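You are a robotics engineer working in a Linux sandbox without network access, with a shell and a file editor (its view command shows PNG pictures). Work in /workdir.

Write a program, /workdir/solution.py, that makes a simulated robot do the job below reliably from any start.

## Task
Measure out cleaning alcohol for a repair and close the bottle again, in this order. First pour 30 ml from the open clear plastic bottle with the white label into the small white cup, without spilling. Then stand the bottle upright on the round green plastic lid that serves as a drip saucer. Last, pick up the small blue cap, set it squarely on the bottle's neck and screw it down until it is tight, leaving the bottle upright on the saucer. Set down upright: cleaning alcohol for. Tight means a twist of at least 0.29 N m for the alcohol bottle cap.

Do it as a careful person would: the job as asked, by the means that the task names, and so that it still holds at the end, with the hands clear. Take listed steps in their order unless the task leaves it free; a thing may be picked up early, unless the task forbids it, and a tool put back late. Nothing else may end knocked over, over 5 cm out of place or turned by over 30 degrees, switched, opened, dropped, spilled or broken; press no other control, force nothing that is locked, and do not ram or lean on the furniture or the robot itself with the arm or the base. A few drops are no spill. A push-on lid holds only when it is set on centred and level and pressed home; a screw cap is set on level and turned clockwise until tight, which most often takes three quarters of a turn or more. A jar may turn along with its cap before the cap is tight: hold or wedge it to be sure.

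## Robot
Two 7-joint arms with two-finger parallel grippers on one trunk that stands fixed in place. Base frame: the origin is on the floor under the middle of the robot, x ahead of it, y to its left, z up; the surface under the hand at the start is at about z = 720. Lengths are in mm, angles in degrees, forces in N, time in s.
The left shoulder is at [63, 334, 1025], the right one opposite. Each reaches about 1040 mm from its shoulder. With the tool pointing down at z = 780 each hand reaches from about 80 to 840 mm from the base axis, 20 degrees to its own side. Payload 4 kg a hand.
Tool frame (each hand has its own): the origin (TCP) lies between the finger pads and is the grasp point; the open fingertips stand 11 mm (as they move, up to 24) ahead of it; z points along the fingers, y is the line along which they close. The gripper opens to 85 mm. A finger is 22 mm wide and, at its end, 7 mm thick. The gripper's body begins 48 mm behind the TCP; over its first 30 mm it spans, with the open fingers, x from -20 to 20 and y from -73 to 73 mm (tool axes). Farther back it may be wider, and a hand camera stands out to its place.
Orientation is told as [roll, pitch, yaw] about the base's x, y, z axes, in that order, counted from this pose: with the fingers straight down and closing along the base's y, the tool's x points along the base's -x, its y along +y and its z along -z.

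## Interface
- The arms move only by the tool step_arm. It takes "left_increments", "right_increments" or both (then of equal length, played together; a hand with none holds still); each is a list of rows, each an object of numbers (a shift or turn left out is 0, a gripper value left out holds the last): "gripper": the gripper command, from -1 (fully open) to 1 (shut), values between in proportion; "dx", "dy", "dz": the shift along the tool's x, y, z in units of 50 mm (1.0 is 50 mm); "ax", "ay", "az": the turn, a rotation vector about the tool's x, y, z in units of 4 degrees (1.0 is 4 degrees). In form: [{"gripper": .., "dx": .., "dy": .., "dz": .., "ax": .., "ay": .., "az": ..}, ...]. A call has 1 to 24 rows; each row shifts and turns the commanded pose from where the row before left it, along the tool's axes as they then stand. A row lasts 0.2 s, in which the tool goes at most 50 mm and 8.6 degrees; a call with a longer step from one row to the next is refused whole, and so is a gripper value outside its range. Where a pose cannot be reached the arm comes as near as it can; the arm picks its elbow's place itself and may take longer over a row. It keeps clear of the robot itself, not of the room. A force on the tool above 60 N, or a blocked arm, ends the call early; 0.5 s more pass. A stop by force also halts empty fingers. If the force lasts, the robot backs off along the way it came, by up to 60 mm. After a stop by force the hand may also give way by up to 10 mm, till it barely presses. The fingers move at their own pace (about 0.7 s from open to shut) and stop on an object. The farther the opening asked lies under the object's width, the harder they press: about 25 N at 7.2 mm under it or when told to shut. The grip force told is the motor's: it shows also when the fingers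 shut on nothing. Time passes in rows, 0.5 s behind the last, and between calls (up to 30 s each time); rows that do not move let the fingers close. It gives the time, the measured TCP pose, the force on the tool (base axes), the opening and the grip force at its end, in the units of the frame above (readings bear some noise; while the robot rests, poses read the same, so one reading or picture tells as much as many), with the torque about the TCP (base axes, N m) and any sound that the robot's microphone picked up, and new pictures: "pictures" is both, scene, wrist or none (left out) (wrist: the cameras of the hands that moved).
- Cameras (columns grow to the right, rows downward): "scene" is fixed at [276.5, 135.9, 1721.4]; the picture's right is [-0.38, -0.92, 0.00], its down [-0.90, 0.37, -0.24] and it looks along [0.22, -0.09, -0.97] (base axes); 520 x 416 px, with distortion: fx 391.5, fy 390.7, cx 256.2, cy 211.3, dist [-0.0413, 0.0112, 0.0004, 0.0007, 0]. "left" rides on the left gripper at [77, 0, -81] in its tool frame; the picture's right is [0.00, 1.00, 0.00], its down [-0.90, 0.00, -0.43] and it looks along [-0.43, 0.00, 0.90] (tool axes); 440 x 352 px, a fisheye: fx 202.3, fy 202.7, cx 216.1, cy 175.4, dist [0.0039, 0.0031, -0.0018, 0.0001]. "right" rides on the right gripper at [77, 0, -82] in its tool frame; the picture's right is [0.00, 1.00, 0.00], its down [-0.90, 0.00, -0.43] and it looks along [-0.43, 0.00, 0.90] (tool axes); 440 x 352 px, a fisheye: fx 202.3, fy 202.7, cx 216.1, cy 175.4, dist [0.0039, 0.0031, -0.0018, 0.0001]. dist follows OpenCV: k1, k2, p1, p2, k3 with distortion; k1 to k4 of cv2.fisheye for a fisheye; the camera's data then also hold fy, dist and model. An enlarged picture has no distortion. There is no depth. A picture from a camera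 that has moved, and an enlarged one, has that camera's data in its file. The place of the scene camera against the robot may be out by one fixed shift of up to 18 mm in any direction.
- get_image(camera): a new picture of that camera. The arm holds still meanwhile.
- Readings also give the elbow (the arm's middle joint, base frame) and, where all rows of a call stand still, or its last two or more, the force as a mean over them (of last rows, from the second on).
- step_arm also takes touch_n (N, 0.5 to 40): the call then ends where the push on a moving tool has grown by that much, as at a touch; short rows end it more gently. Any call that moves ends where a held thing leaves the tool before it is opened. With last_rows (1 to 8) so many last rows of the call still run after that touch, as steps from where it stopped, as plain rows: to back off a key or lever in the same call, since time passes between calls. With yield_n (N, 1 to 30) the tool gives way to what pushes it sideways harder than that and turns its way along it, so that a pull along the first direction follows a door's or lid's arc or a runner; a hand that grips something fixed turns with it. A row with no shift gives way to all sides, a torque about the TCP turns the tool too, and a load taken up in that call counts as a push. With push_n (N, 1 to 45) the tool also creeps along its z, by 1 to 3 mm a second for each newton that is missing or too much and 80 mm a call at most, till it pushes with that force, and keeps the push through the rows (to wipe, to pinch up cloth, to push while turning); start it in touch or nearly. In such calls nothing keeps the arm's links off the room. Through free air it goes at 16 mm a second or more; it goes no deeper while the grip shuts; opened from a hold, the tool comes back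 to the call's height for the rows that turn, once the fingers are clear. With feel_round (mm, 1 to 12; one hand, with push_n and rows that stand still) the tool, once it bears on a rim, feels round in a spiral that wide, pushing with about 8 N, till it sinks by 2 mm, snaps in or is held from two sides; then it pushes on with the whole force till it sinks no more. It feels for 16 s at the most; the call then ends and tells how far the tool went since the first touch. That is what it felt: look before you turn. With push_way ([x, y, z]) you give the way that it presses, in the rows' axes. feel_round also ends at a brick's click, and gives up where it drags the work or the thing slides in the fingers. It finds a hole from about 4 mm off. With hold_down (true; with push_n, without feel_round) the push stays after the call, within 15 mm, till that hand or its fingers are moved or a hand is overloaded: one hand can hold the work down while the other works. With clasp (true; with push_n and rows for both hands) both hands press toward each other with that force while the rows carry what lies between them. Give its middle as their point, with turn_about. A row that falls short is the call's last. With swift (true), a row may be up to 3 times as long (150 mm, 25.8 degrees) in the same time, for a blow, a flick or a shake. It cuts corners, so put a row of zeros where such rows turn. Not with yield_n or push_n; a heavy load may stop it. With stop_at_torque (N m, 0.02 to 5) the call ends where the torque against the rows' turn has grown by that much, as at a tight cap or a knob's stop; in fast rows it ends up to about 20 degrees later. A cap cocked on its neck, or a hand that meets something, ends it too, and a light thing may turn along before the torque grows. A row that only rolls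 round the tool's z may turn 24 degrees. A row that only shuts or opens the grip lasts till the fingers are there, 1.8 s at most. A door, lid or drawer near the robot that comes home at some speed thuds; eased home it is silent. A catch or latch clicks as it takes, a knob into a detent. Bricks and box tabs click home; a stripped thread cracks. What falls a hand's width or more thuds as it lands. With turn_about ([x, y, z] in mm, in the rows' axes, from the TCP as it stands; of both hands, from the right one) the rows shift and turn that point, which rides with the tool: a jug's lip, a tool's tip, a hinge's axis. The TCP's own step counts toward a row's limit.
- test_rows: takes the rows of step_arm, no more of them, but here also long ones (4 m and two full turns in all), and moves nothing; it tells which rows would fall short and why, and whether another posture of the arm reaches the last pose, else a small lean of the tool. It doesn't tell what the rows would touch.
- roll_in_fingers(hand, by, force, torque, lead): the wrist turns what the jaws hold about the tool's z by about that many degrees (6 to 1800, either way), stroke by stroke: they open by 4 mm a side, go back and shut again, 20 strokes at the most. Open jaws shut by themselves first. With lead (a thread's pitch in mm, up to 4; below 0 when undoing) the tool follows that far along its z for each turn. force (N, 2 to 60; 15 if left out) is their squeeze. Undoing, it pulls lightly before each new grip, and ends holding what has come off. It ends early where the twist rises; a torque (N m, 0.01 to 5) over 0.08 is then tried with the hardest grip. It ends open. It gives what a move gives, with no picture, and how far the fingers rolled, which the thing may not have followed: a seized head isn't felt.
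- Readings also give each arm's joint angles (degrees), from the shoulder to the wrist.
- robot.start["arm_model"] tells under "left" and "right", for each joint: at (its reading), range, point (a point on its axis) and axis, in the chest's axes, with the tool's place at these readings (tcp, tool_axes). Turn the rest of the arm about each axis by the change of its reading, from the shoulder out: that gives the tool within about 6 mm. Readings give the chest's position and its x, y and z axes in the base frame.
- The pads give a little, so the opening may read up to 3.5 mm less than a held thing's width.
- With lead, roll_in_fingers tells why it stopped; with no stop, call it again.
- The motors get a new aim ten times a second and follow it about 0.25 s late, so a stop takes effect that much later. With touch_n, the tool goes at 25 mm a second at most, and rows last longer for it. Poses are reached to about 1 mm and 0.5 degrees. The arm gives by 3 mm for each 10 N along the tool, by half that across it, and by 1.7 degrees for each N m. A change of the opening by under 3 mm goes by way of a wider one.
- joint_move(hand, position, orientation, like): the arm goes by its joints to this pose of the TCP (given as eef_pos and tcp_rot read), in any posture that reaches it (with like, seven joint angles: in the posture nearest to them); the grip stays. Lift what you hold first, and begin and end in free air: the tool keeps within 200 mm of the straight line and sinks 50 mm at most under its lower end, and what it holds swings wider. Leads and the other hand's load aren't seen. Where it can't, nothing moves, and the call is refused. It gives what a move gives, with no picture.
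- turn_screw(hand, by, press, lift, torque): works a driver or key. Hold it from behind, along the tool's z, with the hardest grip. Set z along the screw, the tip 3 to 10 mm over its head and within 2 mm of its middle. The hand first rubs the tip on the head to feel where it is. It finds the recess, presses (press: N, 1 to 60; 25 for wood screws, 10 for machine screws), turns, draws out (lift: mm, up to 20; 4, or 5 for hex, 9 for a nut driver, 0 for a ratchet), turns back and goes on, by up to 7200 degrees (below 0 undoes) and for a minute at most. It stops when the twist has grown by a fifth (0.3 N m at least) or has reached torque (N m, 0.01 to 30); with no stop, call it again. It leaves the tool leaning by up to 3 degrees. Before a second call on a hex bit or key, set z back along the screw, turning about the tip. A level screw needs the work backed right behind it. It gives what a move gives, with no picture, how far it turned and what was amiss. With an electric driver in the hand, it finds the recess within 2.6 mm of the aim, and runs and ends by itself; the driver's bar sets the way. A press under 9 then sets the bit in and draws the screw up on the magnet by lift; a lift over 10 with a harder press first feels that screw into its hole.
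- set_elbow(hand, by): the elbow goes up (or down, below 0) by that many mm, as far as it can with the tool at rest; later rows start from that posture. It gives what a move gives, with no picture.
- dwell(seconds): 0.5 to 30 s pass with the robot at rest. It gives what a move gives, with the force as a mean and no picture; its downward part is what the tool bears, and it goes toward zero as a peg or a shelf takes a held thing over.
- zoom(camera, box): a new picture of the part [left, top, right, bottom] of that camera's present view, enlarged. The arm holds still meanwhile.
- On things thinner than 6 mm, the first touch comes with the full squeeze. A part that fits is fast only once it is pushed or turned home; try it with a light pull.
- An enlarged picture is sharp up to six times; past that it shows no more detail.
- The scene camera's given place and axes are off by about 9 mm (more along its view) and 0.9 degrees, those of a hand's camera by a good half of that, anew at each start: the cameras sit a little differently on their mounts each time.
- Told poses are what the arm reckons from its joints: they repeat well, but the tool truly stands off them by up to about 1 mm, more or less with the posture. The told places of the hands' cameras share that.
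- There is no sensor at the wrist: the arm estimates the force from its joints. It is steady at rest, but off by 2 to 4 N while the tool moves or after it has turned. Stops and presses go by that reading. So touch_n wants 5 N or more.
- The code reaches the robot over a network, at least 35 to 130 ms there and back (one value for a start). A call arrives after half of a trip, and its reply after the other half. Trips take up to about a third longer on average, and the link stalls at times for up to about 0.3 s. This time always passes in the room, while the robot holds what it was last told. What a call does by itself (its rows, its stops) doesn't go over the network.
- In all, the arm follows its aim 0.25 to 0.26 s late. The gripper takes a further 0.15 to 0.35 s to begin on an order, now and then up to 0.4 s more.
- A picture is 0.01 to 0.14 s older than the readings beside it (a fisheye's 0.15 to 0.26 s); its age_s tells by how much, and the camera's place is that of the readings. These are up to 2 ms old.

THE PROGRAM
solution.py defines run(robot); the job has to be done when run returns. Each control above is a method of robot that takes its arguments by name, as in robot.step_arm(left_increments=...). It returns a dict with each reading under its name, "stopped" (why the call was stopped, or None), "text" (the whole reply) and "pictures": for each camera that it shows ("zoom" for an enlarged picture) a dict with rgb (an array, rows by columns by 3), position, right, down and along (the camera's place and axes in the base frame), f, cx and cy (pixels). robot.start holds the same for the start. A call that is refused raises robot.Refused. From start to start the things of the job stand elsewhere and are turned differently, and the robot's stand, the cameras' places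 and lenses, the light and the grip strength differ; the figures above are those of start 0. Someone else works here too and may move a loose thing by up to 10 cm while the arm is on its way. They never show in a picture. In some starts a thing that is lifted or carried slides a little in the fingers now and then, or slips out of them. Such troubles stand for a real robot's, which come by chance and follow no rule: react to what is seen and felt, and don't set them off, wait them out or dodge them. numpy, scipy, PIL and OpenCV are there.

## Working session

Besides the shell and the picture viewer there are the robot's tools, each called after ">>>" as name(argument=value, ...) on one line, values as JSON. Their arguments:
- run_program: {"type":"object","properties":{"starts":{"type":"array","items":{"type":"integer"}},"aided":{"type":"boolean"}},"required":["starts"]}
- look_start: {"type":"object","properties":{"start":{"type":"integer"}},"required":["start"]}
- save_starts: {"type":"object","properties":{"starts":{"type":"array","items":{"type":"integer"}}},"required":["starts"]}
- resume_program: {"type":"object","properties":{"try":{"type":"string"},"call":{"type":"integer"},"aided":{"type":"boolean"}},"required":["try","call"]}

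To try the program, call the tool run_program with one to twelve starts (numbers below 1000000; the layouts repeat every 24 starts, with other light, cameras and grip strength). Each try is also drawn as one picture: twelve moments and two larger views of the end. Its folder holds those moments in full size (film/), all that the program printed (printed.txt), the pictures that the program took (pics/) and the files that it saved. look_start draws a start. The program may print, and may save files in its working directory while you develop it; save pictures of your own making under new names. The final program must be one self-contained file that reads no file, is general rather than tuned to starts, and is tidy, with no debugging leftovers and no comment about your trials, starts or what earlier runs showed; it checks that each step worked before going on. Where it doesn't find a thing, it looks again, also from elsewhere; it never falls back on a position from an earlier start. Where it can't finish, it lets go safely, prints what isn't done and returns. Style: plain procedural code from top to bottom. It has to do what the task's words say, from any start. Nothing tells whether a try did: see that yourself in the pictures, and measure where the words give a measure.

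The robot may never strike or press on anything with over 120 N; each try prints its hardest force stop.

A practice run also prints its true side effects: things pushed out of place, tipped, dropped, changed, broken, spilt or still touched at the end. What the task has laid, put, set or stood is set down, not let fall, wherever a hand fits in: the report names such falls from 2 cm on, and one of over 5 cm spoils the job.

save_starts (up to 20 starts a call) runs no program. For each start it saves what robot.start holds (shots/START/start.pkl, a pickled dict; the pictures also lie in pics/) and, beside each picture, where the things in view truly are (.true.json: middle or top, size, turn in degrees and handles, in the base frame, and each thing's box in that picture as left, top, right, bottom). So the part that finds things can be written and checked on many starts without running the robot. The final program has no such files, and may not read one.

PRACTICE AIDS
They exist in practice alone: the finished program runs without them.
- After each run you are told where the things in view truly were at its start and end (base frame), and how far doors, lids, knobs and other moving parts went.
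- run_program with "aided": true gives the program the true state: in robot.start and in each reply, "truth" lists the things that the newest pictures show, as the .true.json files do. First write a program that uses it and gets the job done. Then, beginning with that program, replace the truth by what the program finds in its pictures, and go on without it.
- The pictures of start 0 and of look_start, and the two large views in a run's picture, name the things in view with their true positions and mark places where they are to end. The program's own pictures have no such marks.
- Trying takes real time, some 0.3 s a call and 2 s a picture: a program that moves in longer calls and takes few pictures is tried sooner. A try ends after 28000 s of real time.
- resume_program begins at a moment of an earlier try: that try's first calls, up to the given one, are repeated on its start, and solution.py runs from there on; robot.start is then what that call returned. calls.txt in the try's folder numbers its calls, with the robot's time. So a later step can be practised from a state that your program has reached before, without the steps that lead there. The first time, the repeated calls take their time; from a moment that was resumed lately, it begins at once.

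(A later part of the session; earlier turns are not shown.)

```bash
cd /workdir; ls dev; wc -l dev/p*.py; cat dev/p0_head.py dev/p1_motion.py
```

```text
begin.py
build.sh
core.py
dbg.py
ed.py
level.py
lib0.py
mont.py
p0_head.py
p1_motion.py
p2_vision.py
p3_find.py
p4_slide.py
p5_bottle.py
p6_cap.py
p7_main.py
shapefit.py
show.py
t1.py
t2.py
t3.py
t4.py
t5.py
traced.txt
   67 dev/p0_head.py
  265 dev/p1_motion.py
  166 dev/p2_vision.py
  236 dev/p3_find.py
   84 dev/p4_slide.py
  263 dev/p5_bottle.py
  208 dev/p6_cap.py
   29 dev/p7_main.py
 1318 total
"""Pour 30 ml of alcohol into the cup, stand the bottle on the saucer and screw its cap tight."""
from functools import partial
from heapq import heappop, heappush
from itertools import islice

import cv2
import numpy as np
from numpy.linalg import norm
from scipy.ndimage import gaussian_filter1d, map_coordinates
from scipy.optimize import least_squares
from scipy.spatial.transform import Rotation

UP = np.array([0.0, 0.0, 1.0])
FINGERS_DOWN = np.diag([-1.0, 1.0, -1.0])
TABLE = 720.0
TABLE_MIDDLE = np.array([680.0, 60.0, TABLE])
TABLE_REACH = (440, 440)
TRAVEL_HEIGHT = TABLE + 230
FULL_OPENING = 85.0
TRUNK_CORNER = np.array([205.0, 420.0, 900.0])
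SIDE_LIMITS = (-640.0, 760.0)
# The hand with open fingers, as balls in the tool frame (x, y, z, radius); the last is the wrist.
HAND_BALLS = np.array([
    (0, 47, 0, 13), (0, -47, 0, 13), (0, 55, -42, 19), (0, -55, -42, 19), (0, 50, -80, 19),
    (0, -50, -80, 19), (0, 0, -70, 24), (80, 0, -104, 22), (-42, 0, -106, 22), (0, 0, -135, 40),
    (58, 25, -157, 24), (58, -25, -157, 24), (0, 0, -195, 40), (0, 0, -250, 44), (0, 0, -310, 52)], float)
BOTTLE_BALLS = np.array([(-40, 0, 14, 27), (0, 0, 3, 25), (42, 0, -8, 14)], float)
SIZES = {"bottle": (25, 115), "cup": (30, 50), "saucer": (56, 9), "cap": (13.5, 3)}
# Round things: a profile of (radius, height), and rings that show all round or on the near side only.
SHAPES = {
    "bottle": {"profile": [(24.8, 0), (24.8, 79.3), (11.8, 99.5), (11.8, 114.5)],
               "rings": [(11.8, 114.5, True), (10.8, 114.5, True), (25.1, 64, True), (25.1, 18.2, False)]},
    "cup": {"profile": [(24, 0), (30, 50)], "rings": [(30, 50, True), (28, 50, True)]},
    "saucer": {"profile": [(55.7, 0), (55.7, 8.3)], "rings": []},
    "cap": {"profile": [(13.5, 0), (13.5, 2.2), (12.7, 3)], "rings": []}}
# A patch of each thing: its height and radius, and its blueness and greenness beside the table's.
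PATCHES = {"bottle": (80, 21, (0.19, 0.105)), "cup": (50, 25, (0.16, 0.055)),
           "saucer": (5, 50, (-0.06, 0.13)), "cap": (3, 11, (0.7, 0.33))}
LEAST_SCORES = {"bottle": 0.42, "cup": 0.42, "saucer": 0.5, "cap": 0.75}
# Poses from which the left hand looks over the table (x, y, z, heading, dip); mirrored for the right.
LOOKOUTS = [(420, 150, 1020, 0, 70), (520, 230, 950, -75, 50), (700, 120, 950, -10, 55), (520, 60, 950, 55, 70)]
MOUNT_PLAY = np.array([4, 4, 6, 0.5, 0.5, 0.5])
BOTTLE_WIDTH, MOUTH_HEIGHT, MOUTH_RADIUS = 49.0, 114.5, 11.0
CUP_INSIDE, CUP_FLOOR = ((0, 50), (22, 28)), 2.0
# Ways to carry the bottle: the height of its foot, and a detour towards the shoulder and to the side.
CARRY_WAYS = [(18, 0, 0), (18, 130, 0), (18, 0, 130), (18, 0, -130), (18, 260, 0), (42, 0, 0), (90, 0, 0)]
# The lip's way in pouring: the bottle's tilt, and the lip's distance from the cup's axis and its height.
LIP_WAY = np.array([(0, 100, 133), (25, 58, 134), (45, 24, 116), (65, 2, 91), (78, 0, 75), (95, 0, 64)], float)
DOSE = 30.0
# The tilt at which the bottle begins to run, and the ml that each further degree lets out.
FLOW_TILT, FLOW_PER_DEGREE = 80.2, 4.75
# Strokes that slide the saucer, from inside its rim or from behind: the opening, the fingertips' lead
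# and lift, their first and last distance from the saucer's middle, and the dips of the hand.
PULL = {"opening": 14, "lead": 24, "lift": 1.5, "offsets": (25, 46), "dips": (55, 45)}
PUSH = {"opening": 85, "lead": 11, "lift": 3.0, "offsets": (55, 38), "dips": (35, 50)}
CAPPING_REACH = 690.0
SAUCER_FLOOR = 3.0
CAP_WIDTH, CAP_HEIGHT, CAP_AHEAD = 27.0, 13.8, 34.5
NECK_HEIGHT = 15.0
NECK = {"profile": [(11.8, 0), (11.8, 15)], "rings": [(11.8, 15, True), (10.8, 15, True)]}
LIFTED_CAP = {"profile": [(13.5, 0), (13.5, 13), (12.7, 13.8)], "rings": [(13.5, 13, False)]}
UPTURNED_CAP = {"profile": [(13.5, 0), (13.5, 13.8)], "rings": []}
TIGHT_TWISTS = (0.42, 0.37, 0.33)
state = {}
places = {}


# ---------------------------------------------------------------- readings and moves

def call(control, **arguments):
    """Run one control of the robot and keep its readings."""
    reply = getattr(state["robot"], control)(**arguments)
    if "left_eef_pos" in reply:
        state["now"] = reply
    return reply


def reading(hand, name):
    return state["now"][f"{hand}_{name}"]


def pose(hand):
    turn = Rotation.from_euler("xyz", reading(hand, "tcp_rot"), degrees=True)
    return np.array(reading(hand, "eef_pos"), float), turn.as_matrix() @ FINGERS_DOWN


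def rotation(vector):
    """Matrix of a rotation vector in degrees."""
    return cv2.Rodrigues(np.radians(np.asarray(vector, float)))[0]


def turn_between(first, second):
    return Rotation.from_matrix(first.T @ second).as_rotvec(degrees=True)


def unit(vector):
    return vector / norm(vector, axis=-1, keepdims=True)


def flat(vector):
    return vector * [1.0, 1.0, 0.0]


def towards(heading):
    return np.array([np.cos(np.radians(heading)), np.sin(np.radians(heading)), 0.0])


def heading_of(vector):
    return np.degrees(np.arctan2(vector[1], vector[0]))


def lean_of(axis):
    return np.degrees(np.arccos(np.clip(axis[2], -1, 1)))


def aim(heading, dip):
    """Tool axes with the fingers along a heading, dipped below level, the camera on top."""
    along = towards(heading) * np.cos(np.radians(dip)) - UP * np.sin(np.radians(dip))
    across = towards(heading - 90)
    return np.column_stack([np.cross(across, along), across, along])


def subdivide(poses, step, turn):
    """The way through some poses, in pieces of at most step mm and turn degrees."""
    way = [poses[0]]
    for (p0, axes0), (p1, axes1) in zip(poses, poses[1:]):
        spin = turn_between(axes0, axes1)
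        count = int(np.ceil(max(norm(p1 - p0) / step, norm(spin) / turn, 1)))
        way += [(p0 + (p1 - p0) * i / count, axes0 @ rotation(spin * i / count))
                for i in range(1, count + 1)]
    return way


def rows_through(hand, poses, step, turn):
    way = subdivide([pose(hand), *poses], step, turn)
    rows = []
    for (p0, axes0), (p1, axes1) in zip(way, way[1:]):
        values = np.r_[axes0.T @ (p1 - p0) / 50, turn_between(axes0, axes1) / 4]
        rows.append(dict(zip(("dx", "dy", "dz", "ax", "ay", "az"), values.tolist())))
    return rows


def rows_in_reach(hand, rows):
    return "fall short" not in call("test_rows", **{f"{hand}_increments": rows})["text"]


def in_reach(hand, poses):
    return rows_in_reach(hand, rows_through(hand, poses, 2000, 180))


def play(hand, rows, **options):
    return call("step_arm", **{f"{hand}_increments": rows}, **options)["stopped"]


def move(hand, *poses, step=30, turn=7):
    """Go through poses in straight lines; a stop on the way is an error."""
    rows = rows_through(hand, poses, step, turn)
    for first in range(0, len(rows), 24):
        if not rows_in_reach(hand, rows[first:first + 24]):
            raise RuntimeError(f"the {hand} arm cannot follow its way")
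        stopped = play(hand, rows[first:first + 24])
        if stopped:
            raise RuntimeError(stopped)


def shift(hand, by, step=30):
    position, axes = pose(hand)
    move(hand, (position + by, axes), step=step)


def move_exactly(hand, position, axes, step=10):
    for _ in range(4):
        move(hand, (position, axes), step=step, turn=3)
        if norm(pose(hand)[0] - position) < 0.8:
            break


def touch_down(hand, depth):
    """Sink slowly by at most depth; tell whether something was met."""
    position, axes = pose(hand)
    rows = rows_through(hand, [(position - UP * depth, axes)], max(1.0, depth / 23), 1)
    if not rows_in_reach(hand, rows):
        raise RuntimeError(f"the {hand} arm cannot sink any further")
    return play(hand, rows, touch_n=6) is not None


def gripper_value(opening):
    return 1 - 2 * opening / FULL_OPENING


def set_opening(hand, opening):
    play(hand, [{"gripper": gripper_value(opening)}, {}, {}])


def holds(hand, width):
    return reading(hand, "grasp_force") > 3 and abs(reading(hand, "opening") - width) < 4


# ---------------------------------------------------------------- choosing postures and ways

def shoulder(hand):
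    points = np.array(state["robot"].start["arm_model"][hand]["point"])
    return np.r_[points[0, :2], points[1, 2]] + state["now"]["chest position"]


def outward(hand, place):
    return heading_of(place - shoulder(hand))


def postures(hand, position, axes):
    """The two elbow-up sets of joint angles for a tool pose, and the elbow's place."""
    model = state["robot"].start["arm_model"][hand]
    joints = np.array([*model["point"][1::2], model["tcp"]])
    upper, fore, tool = norm(np.diff(joints, axis=0), axis=1)
    wrist = position - axes[:, 2] * tool - shoulder(hand)
    bend = np.arccos(np.clip((wrist @ wrist - upper ** 2 - fore ** 2) / (2 * upper * fore), -1, 1))
    slope = lean_of(unit(wrist)) - np.degrees(np.arctan2(fore * np.sin(bend), upper + fore * np.cos(bend)))
    heading, bend = heading_of(wrist), np.degrees(bend)
    rest = aim(heading, slope + bend - 90).T @ axes
    sense = -model["axis"][0][2]
    angles = [[-sense * heading, slope, 0, bend, sense * heading_of(-flip * rest[:, 2]),
               flip * lean_of(rest[2]), sense * heading_of(flip * rest[2] * [1, -1, 1])]
              for flip in (1, -1)]
    return np.array(angles), shoulder(hand) + aim(heading, slope - 90)[:, 2] * upper


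def joint_room(hand, angles):
    """Degrees between joint angles and the nearest of their limits."""
    low, high = np.array(state["robot"].start["arm_model"][hand]["range"]).T
    return np.minimum(angles - low, high - angles).min(axis=-1)


def posts(*names):
    """Known things as upright cylinders: place, radius and the height of the top."""
    return [(places[name], SIZES[name][0], places[name][2] + SIZES[name][1])
            for name in names if name in places]


def arm_balls(hand, position, axes, elbow):
    """Centres and radii of balls that cover a hand, the bottle if it is carried, and the forearm."""
    balls = np.vstack([BOTTLE_BALLS, HAND_BALLS]) if hand == "left" and state["grip"] else HAND_BALLS
    centres = position + balls[:, :3] @ axes.T
    return np.vstack([centres, np.linspace(centres[-1], elbow, 5)]), np.r_[balls[:, 3], [50] * 5]


def clearance(centres, radii, obstacles):
    """Smallest gap of some balls to the obstacles, the trunk and the sides of the table."""
    gaps = [norm(np.maximum(np.abs(centres) - TRUNK_CORNER, 0), axis=1),
            centres[:, 1] - SIDE_LIMITS[0], SIDE_LIMITS[1] - centres[:, 1]]
    for place, radius, top in obstacles:
        gaps.append(np.hypot(np.maximum(norm(flat(centres - place), axis=1) - radius, 0),
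                             np.maximum(centres[:, 2] - top, 0)))
    return (np.array(gaps) - radii).min()


def rate(hand, poses, obstacles):
    """How easy a way is (1 with room to spare, 0 or less if barred) and the posture to begin it in."""
    way = subdivide(poses, 60, 25)
    solved = [postures(hand, *stop) for stop in way]
    angles = np.array([both for both, _ in solved])
    first = angles[0]
    room = joint_room(hand, np.unwrap(angles, period=360, axis=0)).min(axis=0)
    gap = min(clearance(*arm_balls(hand, *stop, elbow), obstacles) for stop, (_, elbow) in zip(way, solved))
    if np.allclose(poses[0][0], pose(hand)[0]):
        best = np.argmin(norm(first - reading(hand, "joint angles"), axis=1))
    else:
        best = np.argmax(np.minimum(room, 30) - 0.01 * np.abs(first[:, [4, 6]]).max(axis=1))
    return min((room[best] - 5) / 25, (gap - 3) / 30, 1), first[best]


def ranked(hand, options, obstacles):
    """Yield the options of the form (cost, poses, ...) that are not barred, the best first."""
    waiting = []
    for count, option in enumerate(sorted(options, key=lambda option: option[0])):
        while waiting and waiting[0][0] <= option[0] - 1:
            yield heappop(waiting)[2]
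        ease = rate(hand, option[1], obstacles)[0]
        if ease > 0:
            heappush(waiting, (option[0] - ease, count, option))
    yield from (entry[2] for entry in sorted(waiting))


def best_of(hand, options, obstacles):
    return next(ranked(hand, options, obstacles), None)


def handiest(options, obstacles, purpose):
    """The hand that has the cheapest of some options free."""
    offers = {hand: best_of(hand, options(hand), obstacles) for hand in ("right", "left")}
    if not any(offers.values()):
        raise RuntimeError(f"there is no free way to {purpose}")
    return min((hand for hand in offers if offers[hand]), key=lambda hand: offers[hand][0])


def aloft(position, axes):
    """The pose at travel height from which a hand comes down to the given one."""
    slant = max(lean_of(axes[:, 2]) - 155, 0)
    return flat(position) + UP * max(position[2], TRAVEL_HEIGHT), axes @ rotation([0, slant, 0])


def rise(hand):
    if pose(hand)[0][2] < TRAVEL_HEIGHT - 15:
        move(hand, aloft(*pose(hand)))


def swing(hand, poses):
    """Rise, then go by the joints to the first pose of a way, in a posture that suits all of it."""
    rise(hand)
    for stops in ([poses], [[rest_pose(hand)], poses]):
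        try:
            for way in stops:
                position, axes = way[0]
                angles = Rotation.from_matrix(axes @ FINGERS_DOWN).as_euler("xyz", degrees=True)
                reply = call("joint_move", hand=hand, position=position.tolist(),
                             orientation=angles.tolist(), like=rate(hand, way, [])[1].tolist())
                if reply["stopped"]:
                    raise RuntimeError(reply["stopped"])
            return
        except state["robot"].Refused:
            continue
    move(hand, poses[0])


def rest_pose(hand):
    return flat(shoulder(hand)) * [1, 1.3, 0] + [400, 0, 1020], aim(0, 65)


def park(hand):
    if norm(pose(hand)[0] - rest_pose(hand)[0]) > 20:
        swing(hand, [rest_pose(hand)])
```

```bash
cd /workdir; cat dev/p2_vision.py
```

```text
# ---------------------------------------------------------------- pictures and outlines

def project(picture, points):
    """Pixels of points in the base frame."""
    offset = points - picture["position"]
    x, y, z = (offset @ picture[axis] for axis in ("right", "down", "along"))
    off_axis = np.hypot(x, y) + 1e-9
    if picture.get("model") == "fisheye":
        radius, terms = np.arctan2(off_axis, z), picture["dist"]
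    else:
        radius, terms = off_axis / np.maximum(z, 1), picture.get("dist", [])[:2]
    scale = radius * (1 + sum(k * radius ** (2 * i + 2) for i, k in enumerate(terms))) / off_axis
    return np.stack([picture["f"] * x * scale + picture["cx"],
                     picture.get("fy", picture["f"]) * y * scale + picture["cy"]], axis=-1)


def inside(picture, pixels, margin=3):
    return ((pixels > margin) & (pixels < np.array(picture["rgb"].shape[1::-1]) - 1 - margin)).all(axis=-1)


def sample(image, pixels):
    """Interpolated values of an image with several channels."""
    where = [pixels[..., 1], pixels[..., 0]]
    return np.stack([map_coordinates(image[..., i], where, order=1, mode="nearest")
                     for i in range(image.shape[2])], axis=-1)


def tones(picture, blur=1.0):
    """Brightness, blueness and greenness on a log scale, so that shadows leave the last two alone."""
    smooth = cv2.GaussianBlur(picture["rgb"].astype(np.float32), (0, 0), blur)
    red, green, blue = np.moveaxis(np.log(smooth + 10), 2, 0)
    return np.dstack([(red + green + blue) / 6, blue - (red + green) / 2, green - red])


def ring(radius, height, angles):
    return np.column_stack([radius * np.cos(angles), radius * np.sin(angles), np.full(len(angles), height)])


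def outline(shape, eye):
    """Points and directions of the edges that a round thing shows to an eye in its own frame."""
    corners = np.array(shape["profile"], float)
    sides = np.diff(corners, axis=0)
    normals = np.array([(0, -1), *(sides[:, ::-1] * [1, -1]), (0, 1)])
    away, bearing = np.hypot(*eye[:2]), np.arctan2(eye[1], eye[0])
    angles = np.linspace(-np.pi, np.pi, 60, endpoint=False)
    arcs, points, directions = [], [], []
    for (radius, height), below, above in zip(corners, normals, normals[1:]):
        to_eye = np.column_stack([away * np.cos(angles) - radius, np.full(60, eye[2] - height)])
        if below[0] * above[1] > below[1] * above[0]:
            arcs.append((radius, height, angles[(to_eye @ below) * (to_eye @ above) < 0]))
    arcs = [arc for arc in arcs if (*arc[:2], True) not in shape["rings"]]
    arcs += [(radius, height, angles[whole | (away * np.cos(angles) > radius)])
             for radius, height, whole in shape["rings"]]
    for radius, height, seen in arcs:
        points.append(ring(radius, height, seen + bearing))
        directions.append(ring(1, 0, seen + bearing + np.pi / 2))
    for corner, side in zip(corners, sides):
        grazing = (corner[0] + side[0] / side[1] * (eye[2] - corner[1])) / (away + 1e-9)
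        count = int(norm(side) / 4)
        if abs(grazing) < 1 and count:
            for spoke in ring(1, 0, bearing + np.arccos(grazing) * np.array([1, -1])):
                plane = np.array([spoke, UP])
                points.append((corner + np.outer(np.arange(0.5, count) / count, side)) @ plane)
                directions.append(np.tile(unit(side) @ plane, (count, 1)))
    return np.vstack(points), np.vstack(directions)


def across_edges(picture, points, directions):
    """Pixels of edge points and the edges' normals in the picture."""
    pixels = project(picture, points)
    along = unit(project(picture, points + 0.1 * directions) - pixels)
    return pixels, along[..., ::-1] * [1, -1]


def edge_field(picture, blur):
    """For each pixel, how clearly there is an edge, as a vector of twice its normal's angle."""
    down, right = np.gradient(tones(picture, blur) * (blur + 1), axis=(0, 1))
    total = (right ** 2 + down ** 2).sum(axis=2) + 0.03 ** 2
    return np.dstack([(right ** 2 - down ** 2).sum(axis=2) / total, 2 * (right * down).sum(axis=2) / total])


def agreement(picture, field, points, directions):
    """How well the picture's edges run along an outline, 1 at best."""
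    pixels, normals = across_edges(picture, points, directions)
    doubled = np.stack([normals[..., 0] ** 2 - normals[..., 1] ** 2, 2 * normals.prod(axis=-1)], axis=-1)
    return ((sample(field, pixels) * doubled).sum(axis=-1) * inside(picture, pixels)).mean(axis=-1)


def nearest_edges(image, pixels, normals, reach):
    """The clearest edge near each pixel, along its normal, and a weight for it."""
    steps = np.arange(-reach - 0.25, reach + 0.3, 0.25)
    lines = pixels[:, None] + steps[:, None] * normals[:, None]
    along = (normals[:, ::-1] * [1, -1])[:, None]
    values = np.mean([sample(image, lines + aside * along) for aside in (-2, 0, 2)], axis=0)
    slope = norm(values[:, 2:] - values[:, :-2], axis=2) * 2
    peak = (slope >= np.roll(slope, 1, 1)) & (slope >= np.roll(slope, -1, 1))
    peak[:, [0, -1]] = False
    strength = peak * slope / (slope + 0.02) * np.exp(-(steps[1:-1] / reach) ** 2)
    return pixels + steps[1:-1][strength.argmax(axis=1), None] * normals, strength.max(axis=1)


def fit(picture, shape, place, axes=np.eye(3), rise=0.2, lean=0.01):
    """Snap an outline to the picture's edges, with so much play in height (mm) and lean (degrees)."""
    image = tones(picture)
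    play_room = np.array([20, 20, rise, lean, lean])
    change = np.zeros(5)

    def stand(values):
        return place + values[:3], rotation([*values[3:], 0]) @ axes

    def misfit(values):
        foot, frame = stand(values)
        gaps = ((project(picture, foot + points @ frame.T) - edges) * normals).sum(axis=1)
        return np.r_[np.arcsinh(gaps * 2) / np.hypot(1, gaps / 2) ** 0.5 * weights, 3 * values / play_room]

    for reach in (6, 4, 3, 2):
        foot, frame = stand(change)
        points, directions = outline(shape, (picture["position"] - foot) @ frame)
        pixels, normals = across_edges(picture, foot + points @ frame.T, directions @ frame.T)
        edges, weights = nearest_edges(image, pixels, normals, reach)
        weights *= inside(picture, pixels)
        change = least_squares(misfit, change).x
    foot, frame = stand(change)
    points = points @ frame.T
    score = agreement(picture, edge_field(picture, 1.0), foot + points, directions @ frame.T)
    return {"place": foot, "axes": frame, "score": score, "picture": picture,
            "edges": (points, edges, normals, weights)}


def best_match(picture, field, shape, guesses, axes=np.eye(3)):
    """Score and place of the guess at which an outline agrees best with the picture."""
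    points, directions = outline(shape, (picture["position"] - guesses.mean(axis=0)) @ axes)
    every = len(points) // 60 + 1
    scores = agreement(picture, field, guesses[:, None] + points[::every] @ axes.T, directions[::every] @ axes.T)
    return scores.max(), guesses[scores.argmax()], axes


def grid(middle, reach, step):
    """Points around a middle, as far out along x, y and z as given."""
    lines = [np.arange(-round(extent / step), round(extent / step) + 1) * step for extent in reach]
    return middle + np.stack(np.meshgrid(*lines, indexing="ij"), axis=-1).reshape(-1, 3)


def locate(picture, shape, guess, reach, rise, lean=0.01):
    """Find an upright thing within reach of a guess, and about within rise of its height."""
    guess = best_match(picture, edge_field(picture, 2.5), shape, grid(guess, (reach, reach, 0), 1.5))[1]
    farther = np.linspace(-2 * rise, 2 * rise, 9)[:, None, None] * unit(guess - picture["position"])
    guesses = (grid(guess, (3, 3, 0), 0.6) + farther).reshape(-1, 3)
    guess = best_match(picture, edge_field(picture, 1.2), shape, guesses)[1]
    fits = [fit(picture, shape, guess + UP * higher, rise=2 * rise, lean=lean) for higher in (-1.4, 0, 1.4)]
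    return max(fits, key=lambda found: found["score"])


def locate_in_fingers(picture, shape, foot, frame, tool):
    """Find a held thing that may have slid over the pads and swung about the line between them."""
    top = shape["profile"][-1][1]
    for blur, reach, step, swings in ((3.0, (24, 0, 21), 1.5, range(-15, 16, 3)),
                                      (1.5, (1.5, 1, 1.5), 0.5, range(-2, 3))):
        field = edge_field(picture, blur)
        tops = foot + frame[:, 2] * top + grid(np.zeros(3), reach, step) @ tool.T
        frames = [rotation(tool[:, 1] * angle) @ frame for angle in swings]
        _, foot, frame = max((best_match(picture, field, shape, tops - axes[:, 2] * top, axes) for axes in frames),
                             key=lambda match: match[0])
    return fit(picture, shape, foot, frame, rise=20, lean=5)
```

```bash
cd /workdir; cat dev/p3_find.py dev/p4_slide.py
```

```text
# ---------------------------------------------------------------- finding the things

def camera_axes(picture):
    return np.column_stack([picture[axis] for axis in ("right", "down", "along")])


def posed(picture, position, axes):
    return dict(picture, position=position, right=axes[:, 0], down=axes[:, 1], along=axes[:, 2])


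def trued(picture, mount):
    """A picture with its camera's told pose put right by a shift and a turn in the camera's axes."""
    position, axes = picture.setdefault("told", (picture["position"], camera_axes(picture)))
    return posed(picture, position + axes @ mount[:3], axes @ rotation(mount[3:]))


def wide_view(camera):
    picture = trued(call("get_image", camera=camera)["pictures"][camera], state["mounts"][camera])
    state["views"][camera] = picture, None if camera == "scene" else pose(camera)
    return picture


def present_view(camera):
    """The camera as it now stands, without taking a picture."""
    picture, then = state["views"][camera]
    if then is None:
        return picture
    position, axes = pose(camera)
    turn = axes @ then[1].T
    return posed(picture, position + turn @ (picture["position"] - then[0]), turn @ camera_axes(picture))


def close_up(camera, foot, radius, height, margin=10, axes=np.eye(3)):
    """An enlarged picture of a cylinder, or None where its middle is out of view."""
    view = present_view(camera)
    centre = foot + axes[:, 2] * height / 2
    if not inside(view, project(view, centre), 12) or unit(centre - view["position"]) @ view["along"] < 0.55:
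        return None
    rims = np.vstack([ring(radius + margin, level, np.linspace(0, 2 * np.pi, 16))
                      for level in (-margin / 2, height + margin / 2)])
    rays = (foot + rims @ axes.T - view["position"]) @ camera_axes(view)
    slopes = rays / rays[:, 2:]
    middle = (slopes.max(axis=0) + slopes.min(axis=0)) / 2
    half = np.maximum(np.ptp(slopes, axis=0) / 2, 36 / view["f"] * (middle @ middle))
    corners = middle + half * [(-1, -1, 0), (-1, 1, 0), (1, -1, 0), (1, 1, 0)]
    pixels = project(view, view["position"] + 100 * corners @ camera_axes(view).T)
    box = np.clip(np.sort(pixels, axis=0)[1:3], 0, view["rgb"].shape[1::-1])
    reply = call("zoom", camera=camera, box=box.round().astype(int).ravel().tolist())
    return trued(reply["pictures"]["zoom"], state["mounts"][camera])


def tint_match(picture, name):
    """For each pixel, how much its tint is that of a thing, and that of what it may stand on."""
    image = tones(picture)
    pixels = project(picture, grid(TABLE_MIDDLE, (*TABLE_REACH, 0), 10))
    table = sample(image, pixels[inside(picture, pixels)])
    image -= np.median(table[table[:, 0] > np.percentile(table[:, 0], 90) - 0.3], axis=0)
    tints = np.array([PATCHES[name][2], (0, 0), (0, 0) if name == "saucer" else PATCHES["saucer"][2]])
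    gaps = (image[:, :, None, 1:] - tints) / (0.35 * np.abs(tints) + [0.06, 0.025])
    match = np.exp(-(gaps ** 2).sum(axis=3) / 2) * (image[..., :1] > (-1.1 if name == "cap" else -0.75))
    return np.dstack([match[..., 0], match[..., 1:].max(axis=2)])


def candidates(picture, name, middle, reach):
    """Places around a middle where a patch of a thing's size and tint stands out, the best first."""
    height, radius, _ = PATCHES[name]
    spots = grid(middle, (*(np.array(reach) + 2 * radius), 0), 4)
    pixels = project(picture, spots + UP * height)
    charts = sample(tint_match(picture, name), pixels).T * inside(picture, pixels, 0)
    thing, table = charts.reshape(2, len(np.unique(spots[:, 0])), -1)
    away = np.hypot(*np.mgrid[-25:26, -25:26]) * 4
    core, around = (mask / mask.sum() for mask in (away < radius, np.abs(away - SIZES[name][0] - 16) < 8))
    chart = cv2.filter2D(thing, -1, core - around) * cv2.filter2D(table, -1, around)
    peaks = (chart == cv2.dilate(chart, np.ones((21, 21)))) & (chart > 0.08)
    order = np.argsort(-chart[peaks])
    return [spot for spot in spots[peaks.ravel()][order] if (np.abs(spot - middle)[:2] <= reach).all()]


def examine(camera, name, guess, reach):
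    """Enlarge a guessed place; if the thing's outline fits there, note where it stands."""
    picture = close_up(camera, guess, SIZES[name][0] + reach / 2, SIZES[name][1])
    if not picture:
        return None
    found = locate(picture, SHAPES[name], guess, reach, state["doubts"][camera])
    other = locate(picture, UPTURNED_CAP, guess, reach, state["doubts"][camera]) if name == "cap" else found
    lead = other["score"] - found["score"]
    found = other if lead > 0.04 else found
    if found["score"] < LEAST_SCORES[name]:
        return None
    if abs(lead) > 0.04:
        state["upturned"] = lead > 0
    raised = name != "saucer" and "saucer" in places and norm(flat(found["place"] - places["saucer"])) < 45
    places[name] = flat(found["place"]) + UP * (TABLE + SAUCER_FLOOR * raised)
    return found


def search(camera, name, middle, reach, picture=None):
    """Examine the likeliest places of a thing, other than where another one is known to stand."""
    others = [place for other, place in places.items() if {other, name} == {"bottle", "cup"}]
    spots = [spot for spot in candidates(picture or wide_view(camera), name, middle, reach)
             if all(norm(spot - place) > 40 for place in others)]
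    for spot in spots[:3]:
        found = examine(camera, name, spot, 21)
        if found:
            return found
    return None


def sight(camera, name):
    """See a thing where it last stood, or else near by."""
    return (examine(camera, name, places[name], 6 + 2 * state["doubts"][camera])
            or search(camera, name, places[name], (140, 140)))


def true_up(hand, sightings):
    """Work out how a hand's camera sits on its mount, so that all sightings of each thing agree."""
    if sum(map(len, sightings.values())) < 5:
        raise RuntimeError(f"the {hand} camera shows too few of the things")

    def misfit(values):
        gaps = [values[:6] / MOUNT_PLAY]
        for series, spot in zip(sightings.values(), values[6:].reshape(-1, 2)):
            for found in series:
                middle, told = found["edges"][0].mean(axis=0), found["picture"]
                camera = trued(told, values[:6])
                ray = camera_axes(camera) @ camera_axes(told).T @ (found["place"] + middle - told["position"])
                gap = camera["position"] + ray - middle - [*spot, TABLE]
                gaps.append((gap - 0.8 * unit(ray) * (gap @ unit(ray))) / (0.3 + norm(ray) / 1000))
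        return np.concatenate(gaps)

    values = np.concatenate([np.zeros(6), *(places[name][:2] for name in sightings)])
    for loss in ("soft_l1", "cauchy"):
        values = least_squares(misfit, values, loss=loss, f_scale=3).x
    state["mounts"][hand], state["doubts"][hand] = values[:6], 1.5
    for name, spot in zip(sightings, values[6:].reshape(-1, 2)):
        if norm(spot - places[name][:2]) < 25:
            places[name] = np.array([*spot, TABLE])


def lookouts(hand):
    side = np.sign(shoulder(hand)[1])
    return [(np.array([x, y * side, z]), aim(heading * side, dip)) for x, y, z, heading, dip in LOOKOUTS]


def survey(hand):
    """Look over the table from several sides, find the things and true up the camera on them."""
    sightings, pictures = {name: [] for name in SHAPES}, []
    for lookout in lookouts(hand):
        swing(hand, [lookout])
        pictures.append(wide_view(hand))
        for name in SHAPES:
            found = (name in places and examine(hand, name, places[name], 30)
                     or search(hand, name, TABLE_MIDDLE, TABLE_REACH, pictures[-1]))
            sightings[name] += [found] if found else []
    park(hand)
    true_up(hand, {name: series for name, series in sightings.items() if len(series) > 1})
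    return [trued(picture, state["mounts"][hand]) for picture in pictures]


def find_again(name):
    """Search the whole table from the lookouts of both hands, and last with the scene camera."""
    for hand in ("right", "left") if name == "cap" else ("left", "right"):
        for lookout in lookouts(hand):
            swing(hand, [lookout])
            found = (name in places and examine(hand, name, places[name], 15)
                     or search(hand, name, TABLE_MIDDLE, TABLE_REACH))
            if found:
                break
        park(hand)
        if found:
            return
    if not search("scene", name, TABLE_MIDDLE, TABLE_REACH):
        raise RuntimeError(f"the {name} is nowhere to be seen")


def chart_room(pictures):
    """Chart how far each spot of the table is from its edge and from things that are not of the job."""
    spots = grid(TABLE_MIDDLE, (*TABLE_REACH, 0), 4)
    votes, weights = np.full((2, len(spots)), 1e-20)
    for picture in pictures:
        shade = np.uint8(tones(picture, 0.6)[..., 0] * 90)
        specks = cv2.dilate(cv2.absdiff(shade, cv2.medianBlur(shade, 9)), np.ones((3, 3)))
        table = cv2.blur(tint_match(picture, "saucer")[..., 1], (15, 15))
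        pixels = project(picture, spots)
        speck, on_table = sample(np.dstack([specks, table]), pixels).T
        weight = inside(picture, pixels) * (on_table > 0.5) / norm(spots - picture["position"], axis=1) ** 4
        votes, weights = votes + weight * (speck > 4.5), weights + weight
    for place, radius, top in posts(*places):
        gap = norm(spots - place, axis=1) - radius
        votes[(gap < 25) | (gap < 40 + (top - TABLE) / 2) & (weights > 1e-19)] = 0
    free = np.uint8(votes < 0.6 * weights).reshape(len(np.unique(spots[:, 0])), -1)
    state["room"] = 4 * cv2.distanceTransform(free, cv2.DIST_L2, 5).T[..., None]


def room_at(spots, *names):
    """The free radius around spots of the table, with the named things in the way too."""
    room = sample(state["room"], ((spots - TABLE_MIDDLE)[..., :2] + TABLE_REACH) / 4)[..., 0]
    for place, radius, _ in posts(*names):
        room = np.minimum(room, norm(flat(spots - place), axis=-1) - radius)
    return room


def settle(hand, name):
    """Look at a thing until it is twice seen at the same place, or twice not seen."""
    last = sight(hand, name)
    for _ in range(8):
        call("dwell", seconds=0.5)
        found = sight(hand, name)
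        if not (found or last) or found and last and norm(flat(found["place"] - last["place"])) < 1.2:
            return found
        last = found
    return None


def come_near(hand, name, options, obstacles, looks):
    """Follow the best way to a thing through its first stops, looking at each; return the rest of it."""
    for _ in range(5):
        planned = places[name]
        best = best_of(hand, options(hand), obstacles())
        if not best:
            raise RuntimeError(f"the {hand} arm has no free way to the {name}")
        way = best[1]
        swing(hand, way)
        for count, (position, axes) in enumerate(way[1:looks + 1], 1):
            move(hand, (position + places[name] - planned, axes), step=20)
            found = settle(hand, name)
            if not found or norm(places[name] - planned) > 10:
                move(hand, *way[:count][::-1])
                break
        else:
            return [(position + places[name] - planned, axes) for position, axes in way[looks:]]
        if not found:
            break
    raise RuntimeError(f"the {name} could not be seen from near by")


# ---------------------------------------------------------------- sliding the saucer into reach and back

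def next_stops(goals, others):
    """The ends of the first legs of the saucer's best routes, of one or two legs, to any of some goals."""
    start, radius = places["saucer"], SIZES["saucer"][0]
    stops = np.vstack([goals, grid((start + goals.mean(axis=0)) / 2, (200, 200, 0), 50)])
    stops = stops[norm(stops - start, axis=1) > 15, None]
    room = np.minimum(*(room_at(np.linspace(ends, stops, 21)[1:], *others).min(axis=0) for ends in (start, goals)))
    rest = norm(goals - stops, axis=2)
    costs = norm(stops - start, axis=2) + rest + 150 * (rest > 0) + 15 * np.maximum(radius + 25 - room, 0)
    costs = np.where(room > radius, costs, np.inf).min(axis=1)
    return [stops[i, 0] for i in np.argsort(costs)[:24:4] if np.isfinite(costs[i])]


def sliding_options(stroke, goals, others, hand):
    start = places["saucer"]
    for rank, stop in enumerate(next_stops(goals, others)):
        travel = unit(stop - start)
        for turn in range(-70, 71, 10):
            heading = outward(hand, (start + stop) / 2) + turn
            side = travel if stroke is PULL else -towards(heading)
            slant = 1 - abs(towards(heading) @ travel) if stroke is PULL else 12 * (1 + side @ travel)
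            for extra, dip in enumerate(stroke["dips"] if slant <= 1 else ()):
                axes = aim(heading, dip)
                first, last = (place + side * offset - axes @ [-11, 0, stroke["lead"]]
                               for place, offset in zip((start, stop), stroke["offsets"]))
                away = UP * 80 - towards(heading) * 50
                way = [(position, axes) for position in
                       (first + away, first + UP * 20, first + UP * 3, last + UP * 3, last + away)]
                yield rank / 8 + abs(turn) / 300 + (slant + extra) / 3, [aloft(*way[0]), *way]


def slide_saucer(stroke, goals, others):
    """Slide the saucer with the fingertips, by one leg of its route to one of some goals."""
    options, obstacles = partial(sliding_options, stroke, goals, others), partial(posts, *others)
    hand = handiest(options, obstacles(), "slide the saucer")
    set_opening(hand, stroke["opening"])
    _, first, last, away = (position for position, _ in come_near(hand, "saucer", options, obstacles, 2))
    if state["home"] is None:
        state["home"] = places["saucer"]
    if not touch_down(hand, 27) or abs(pose(hand)[0][2] - first[2] + 2) > 5:
        raise RuntimeError("the fingertips did not come down at the saucer")
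    say("touch", pose(hand)[0] - first)
    position, axes = pose(hand)
    position += UP * stroke["lift"]
    travel = unit(last - first)
    move(hand, (position, axes), (position + travel * 25, axes), step=3)
    places["saucer"] = places["saucer"] + last - first - travel * np.ptp(stroke["offsets"])
    move(hand, (position + last - first, axes), step=6)
    shift(hand, UP * 20 - travel * 12, step=6)
    move(hand, (away, axes), step=15)
    set_opening(hand, FULL_OPENING)
    if not settle(hand, "saucer"):
        raise RuntimeError("the saucer is not where it was slid to")
    park(hand)


def capping_reach(spots):
    return norm(flat(spots - shoulder("right")), axis=-1)


def fetch_saucer():
    """Pull the saucer to where the right hand can stand upright over it, unless it lies there."""
    others = ("bottle", "cup", "cap")
    for _ in range(4):
        if capping_reach(places["saucer"]) < CAPPING_REACH:
            return
        spots = grid(TABLE_MIDDLE, (220, 300, 0), 20)
        roomy = (room_at(spots, *others) > 85) & (room_at(spots, "cup", "cap") > 105)
        slide_saucer(PULL, spots[roomy & (capping_reach(spots) < CAPPING_REACH - 20)], others)
    raise RuntimeError("the saucer did not come within reach")


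def return_saucer():
    """Push the saucer, with the closed bottle on it, back to where it lay."""
    for _ in range(4):
        if state["home"] is None or norm(places["saucer"] - state["home"]) < 25:
            return
        spots = grid(state["home"], (12, 12, 0), 12)
        merits = np.minimum(room_at(spots, "cup"), 75) - 0.1 * norm(spots - state["home"], axis=1)
        slide_saucer(PUSH, spots[[merits.argmax()]], ["cup"])
    raise RuntimeError("the saucer did not get back to its place")
```

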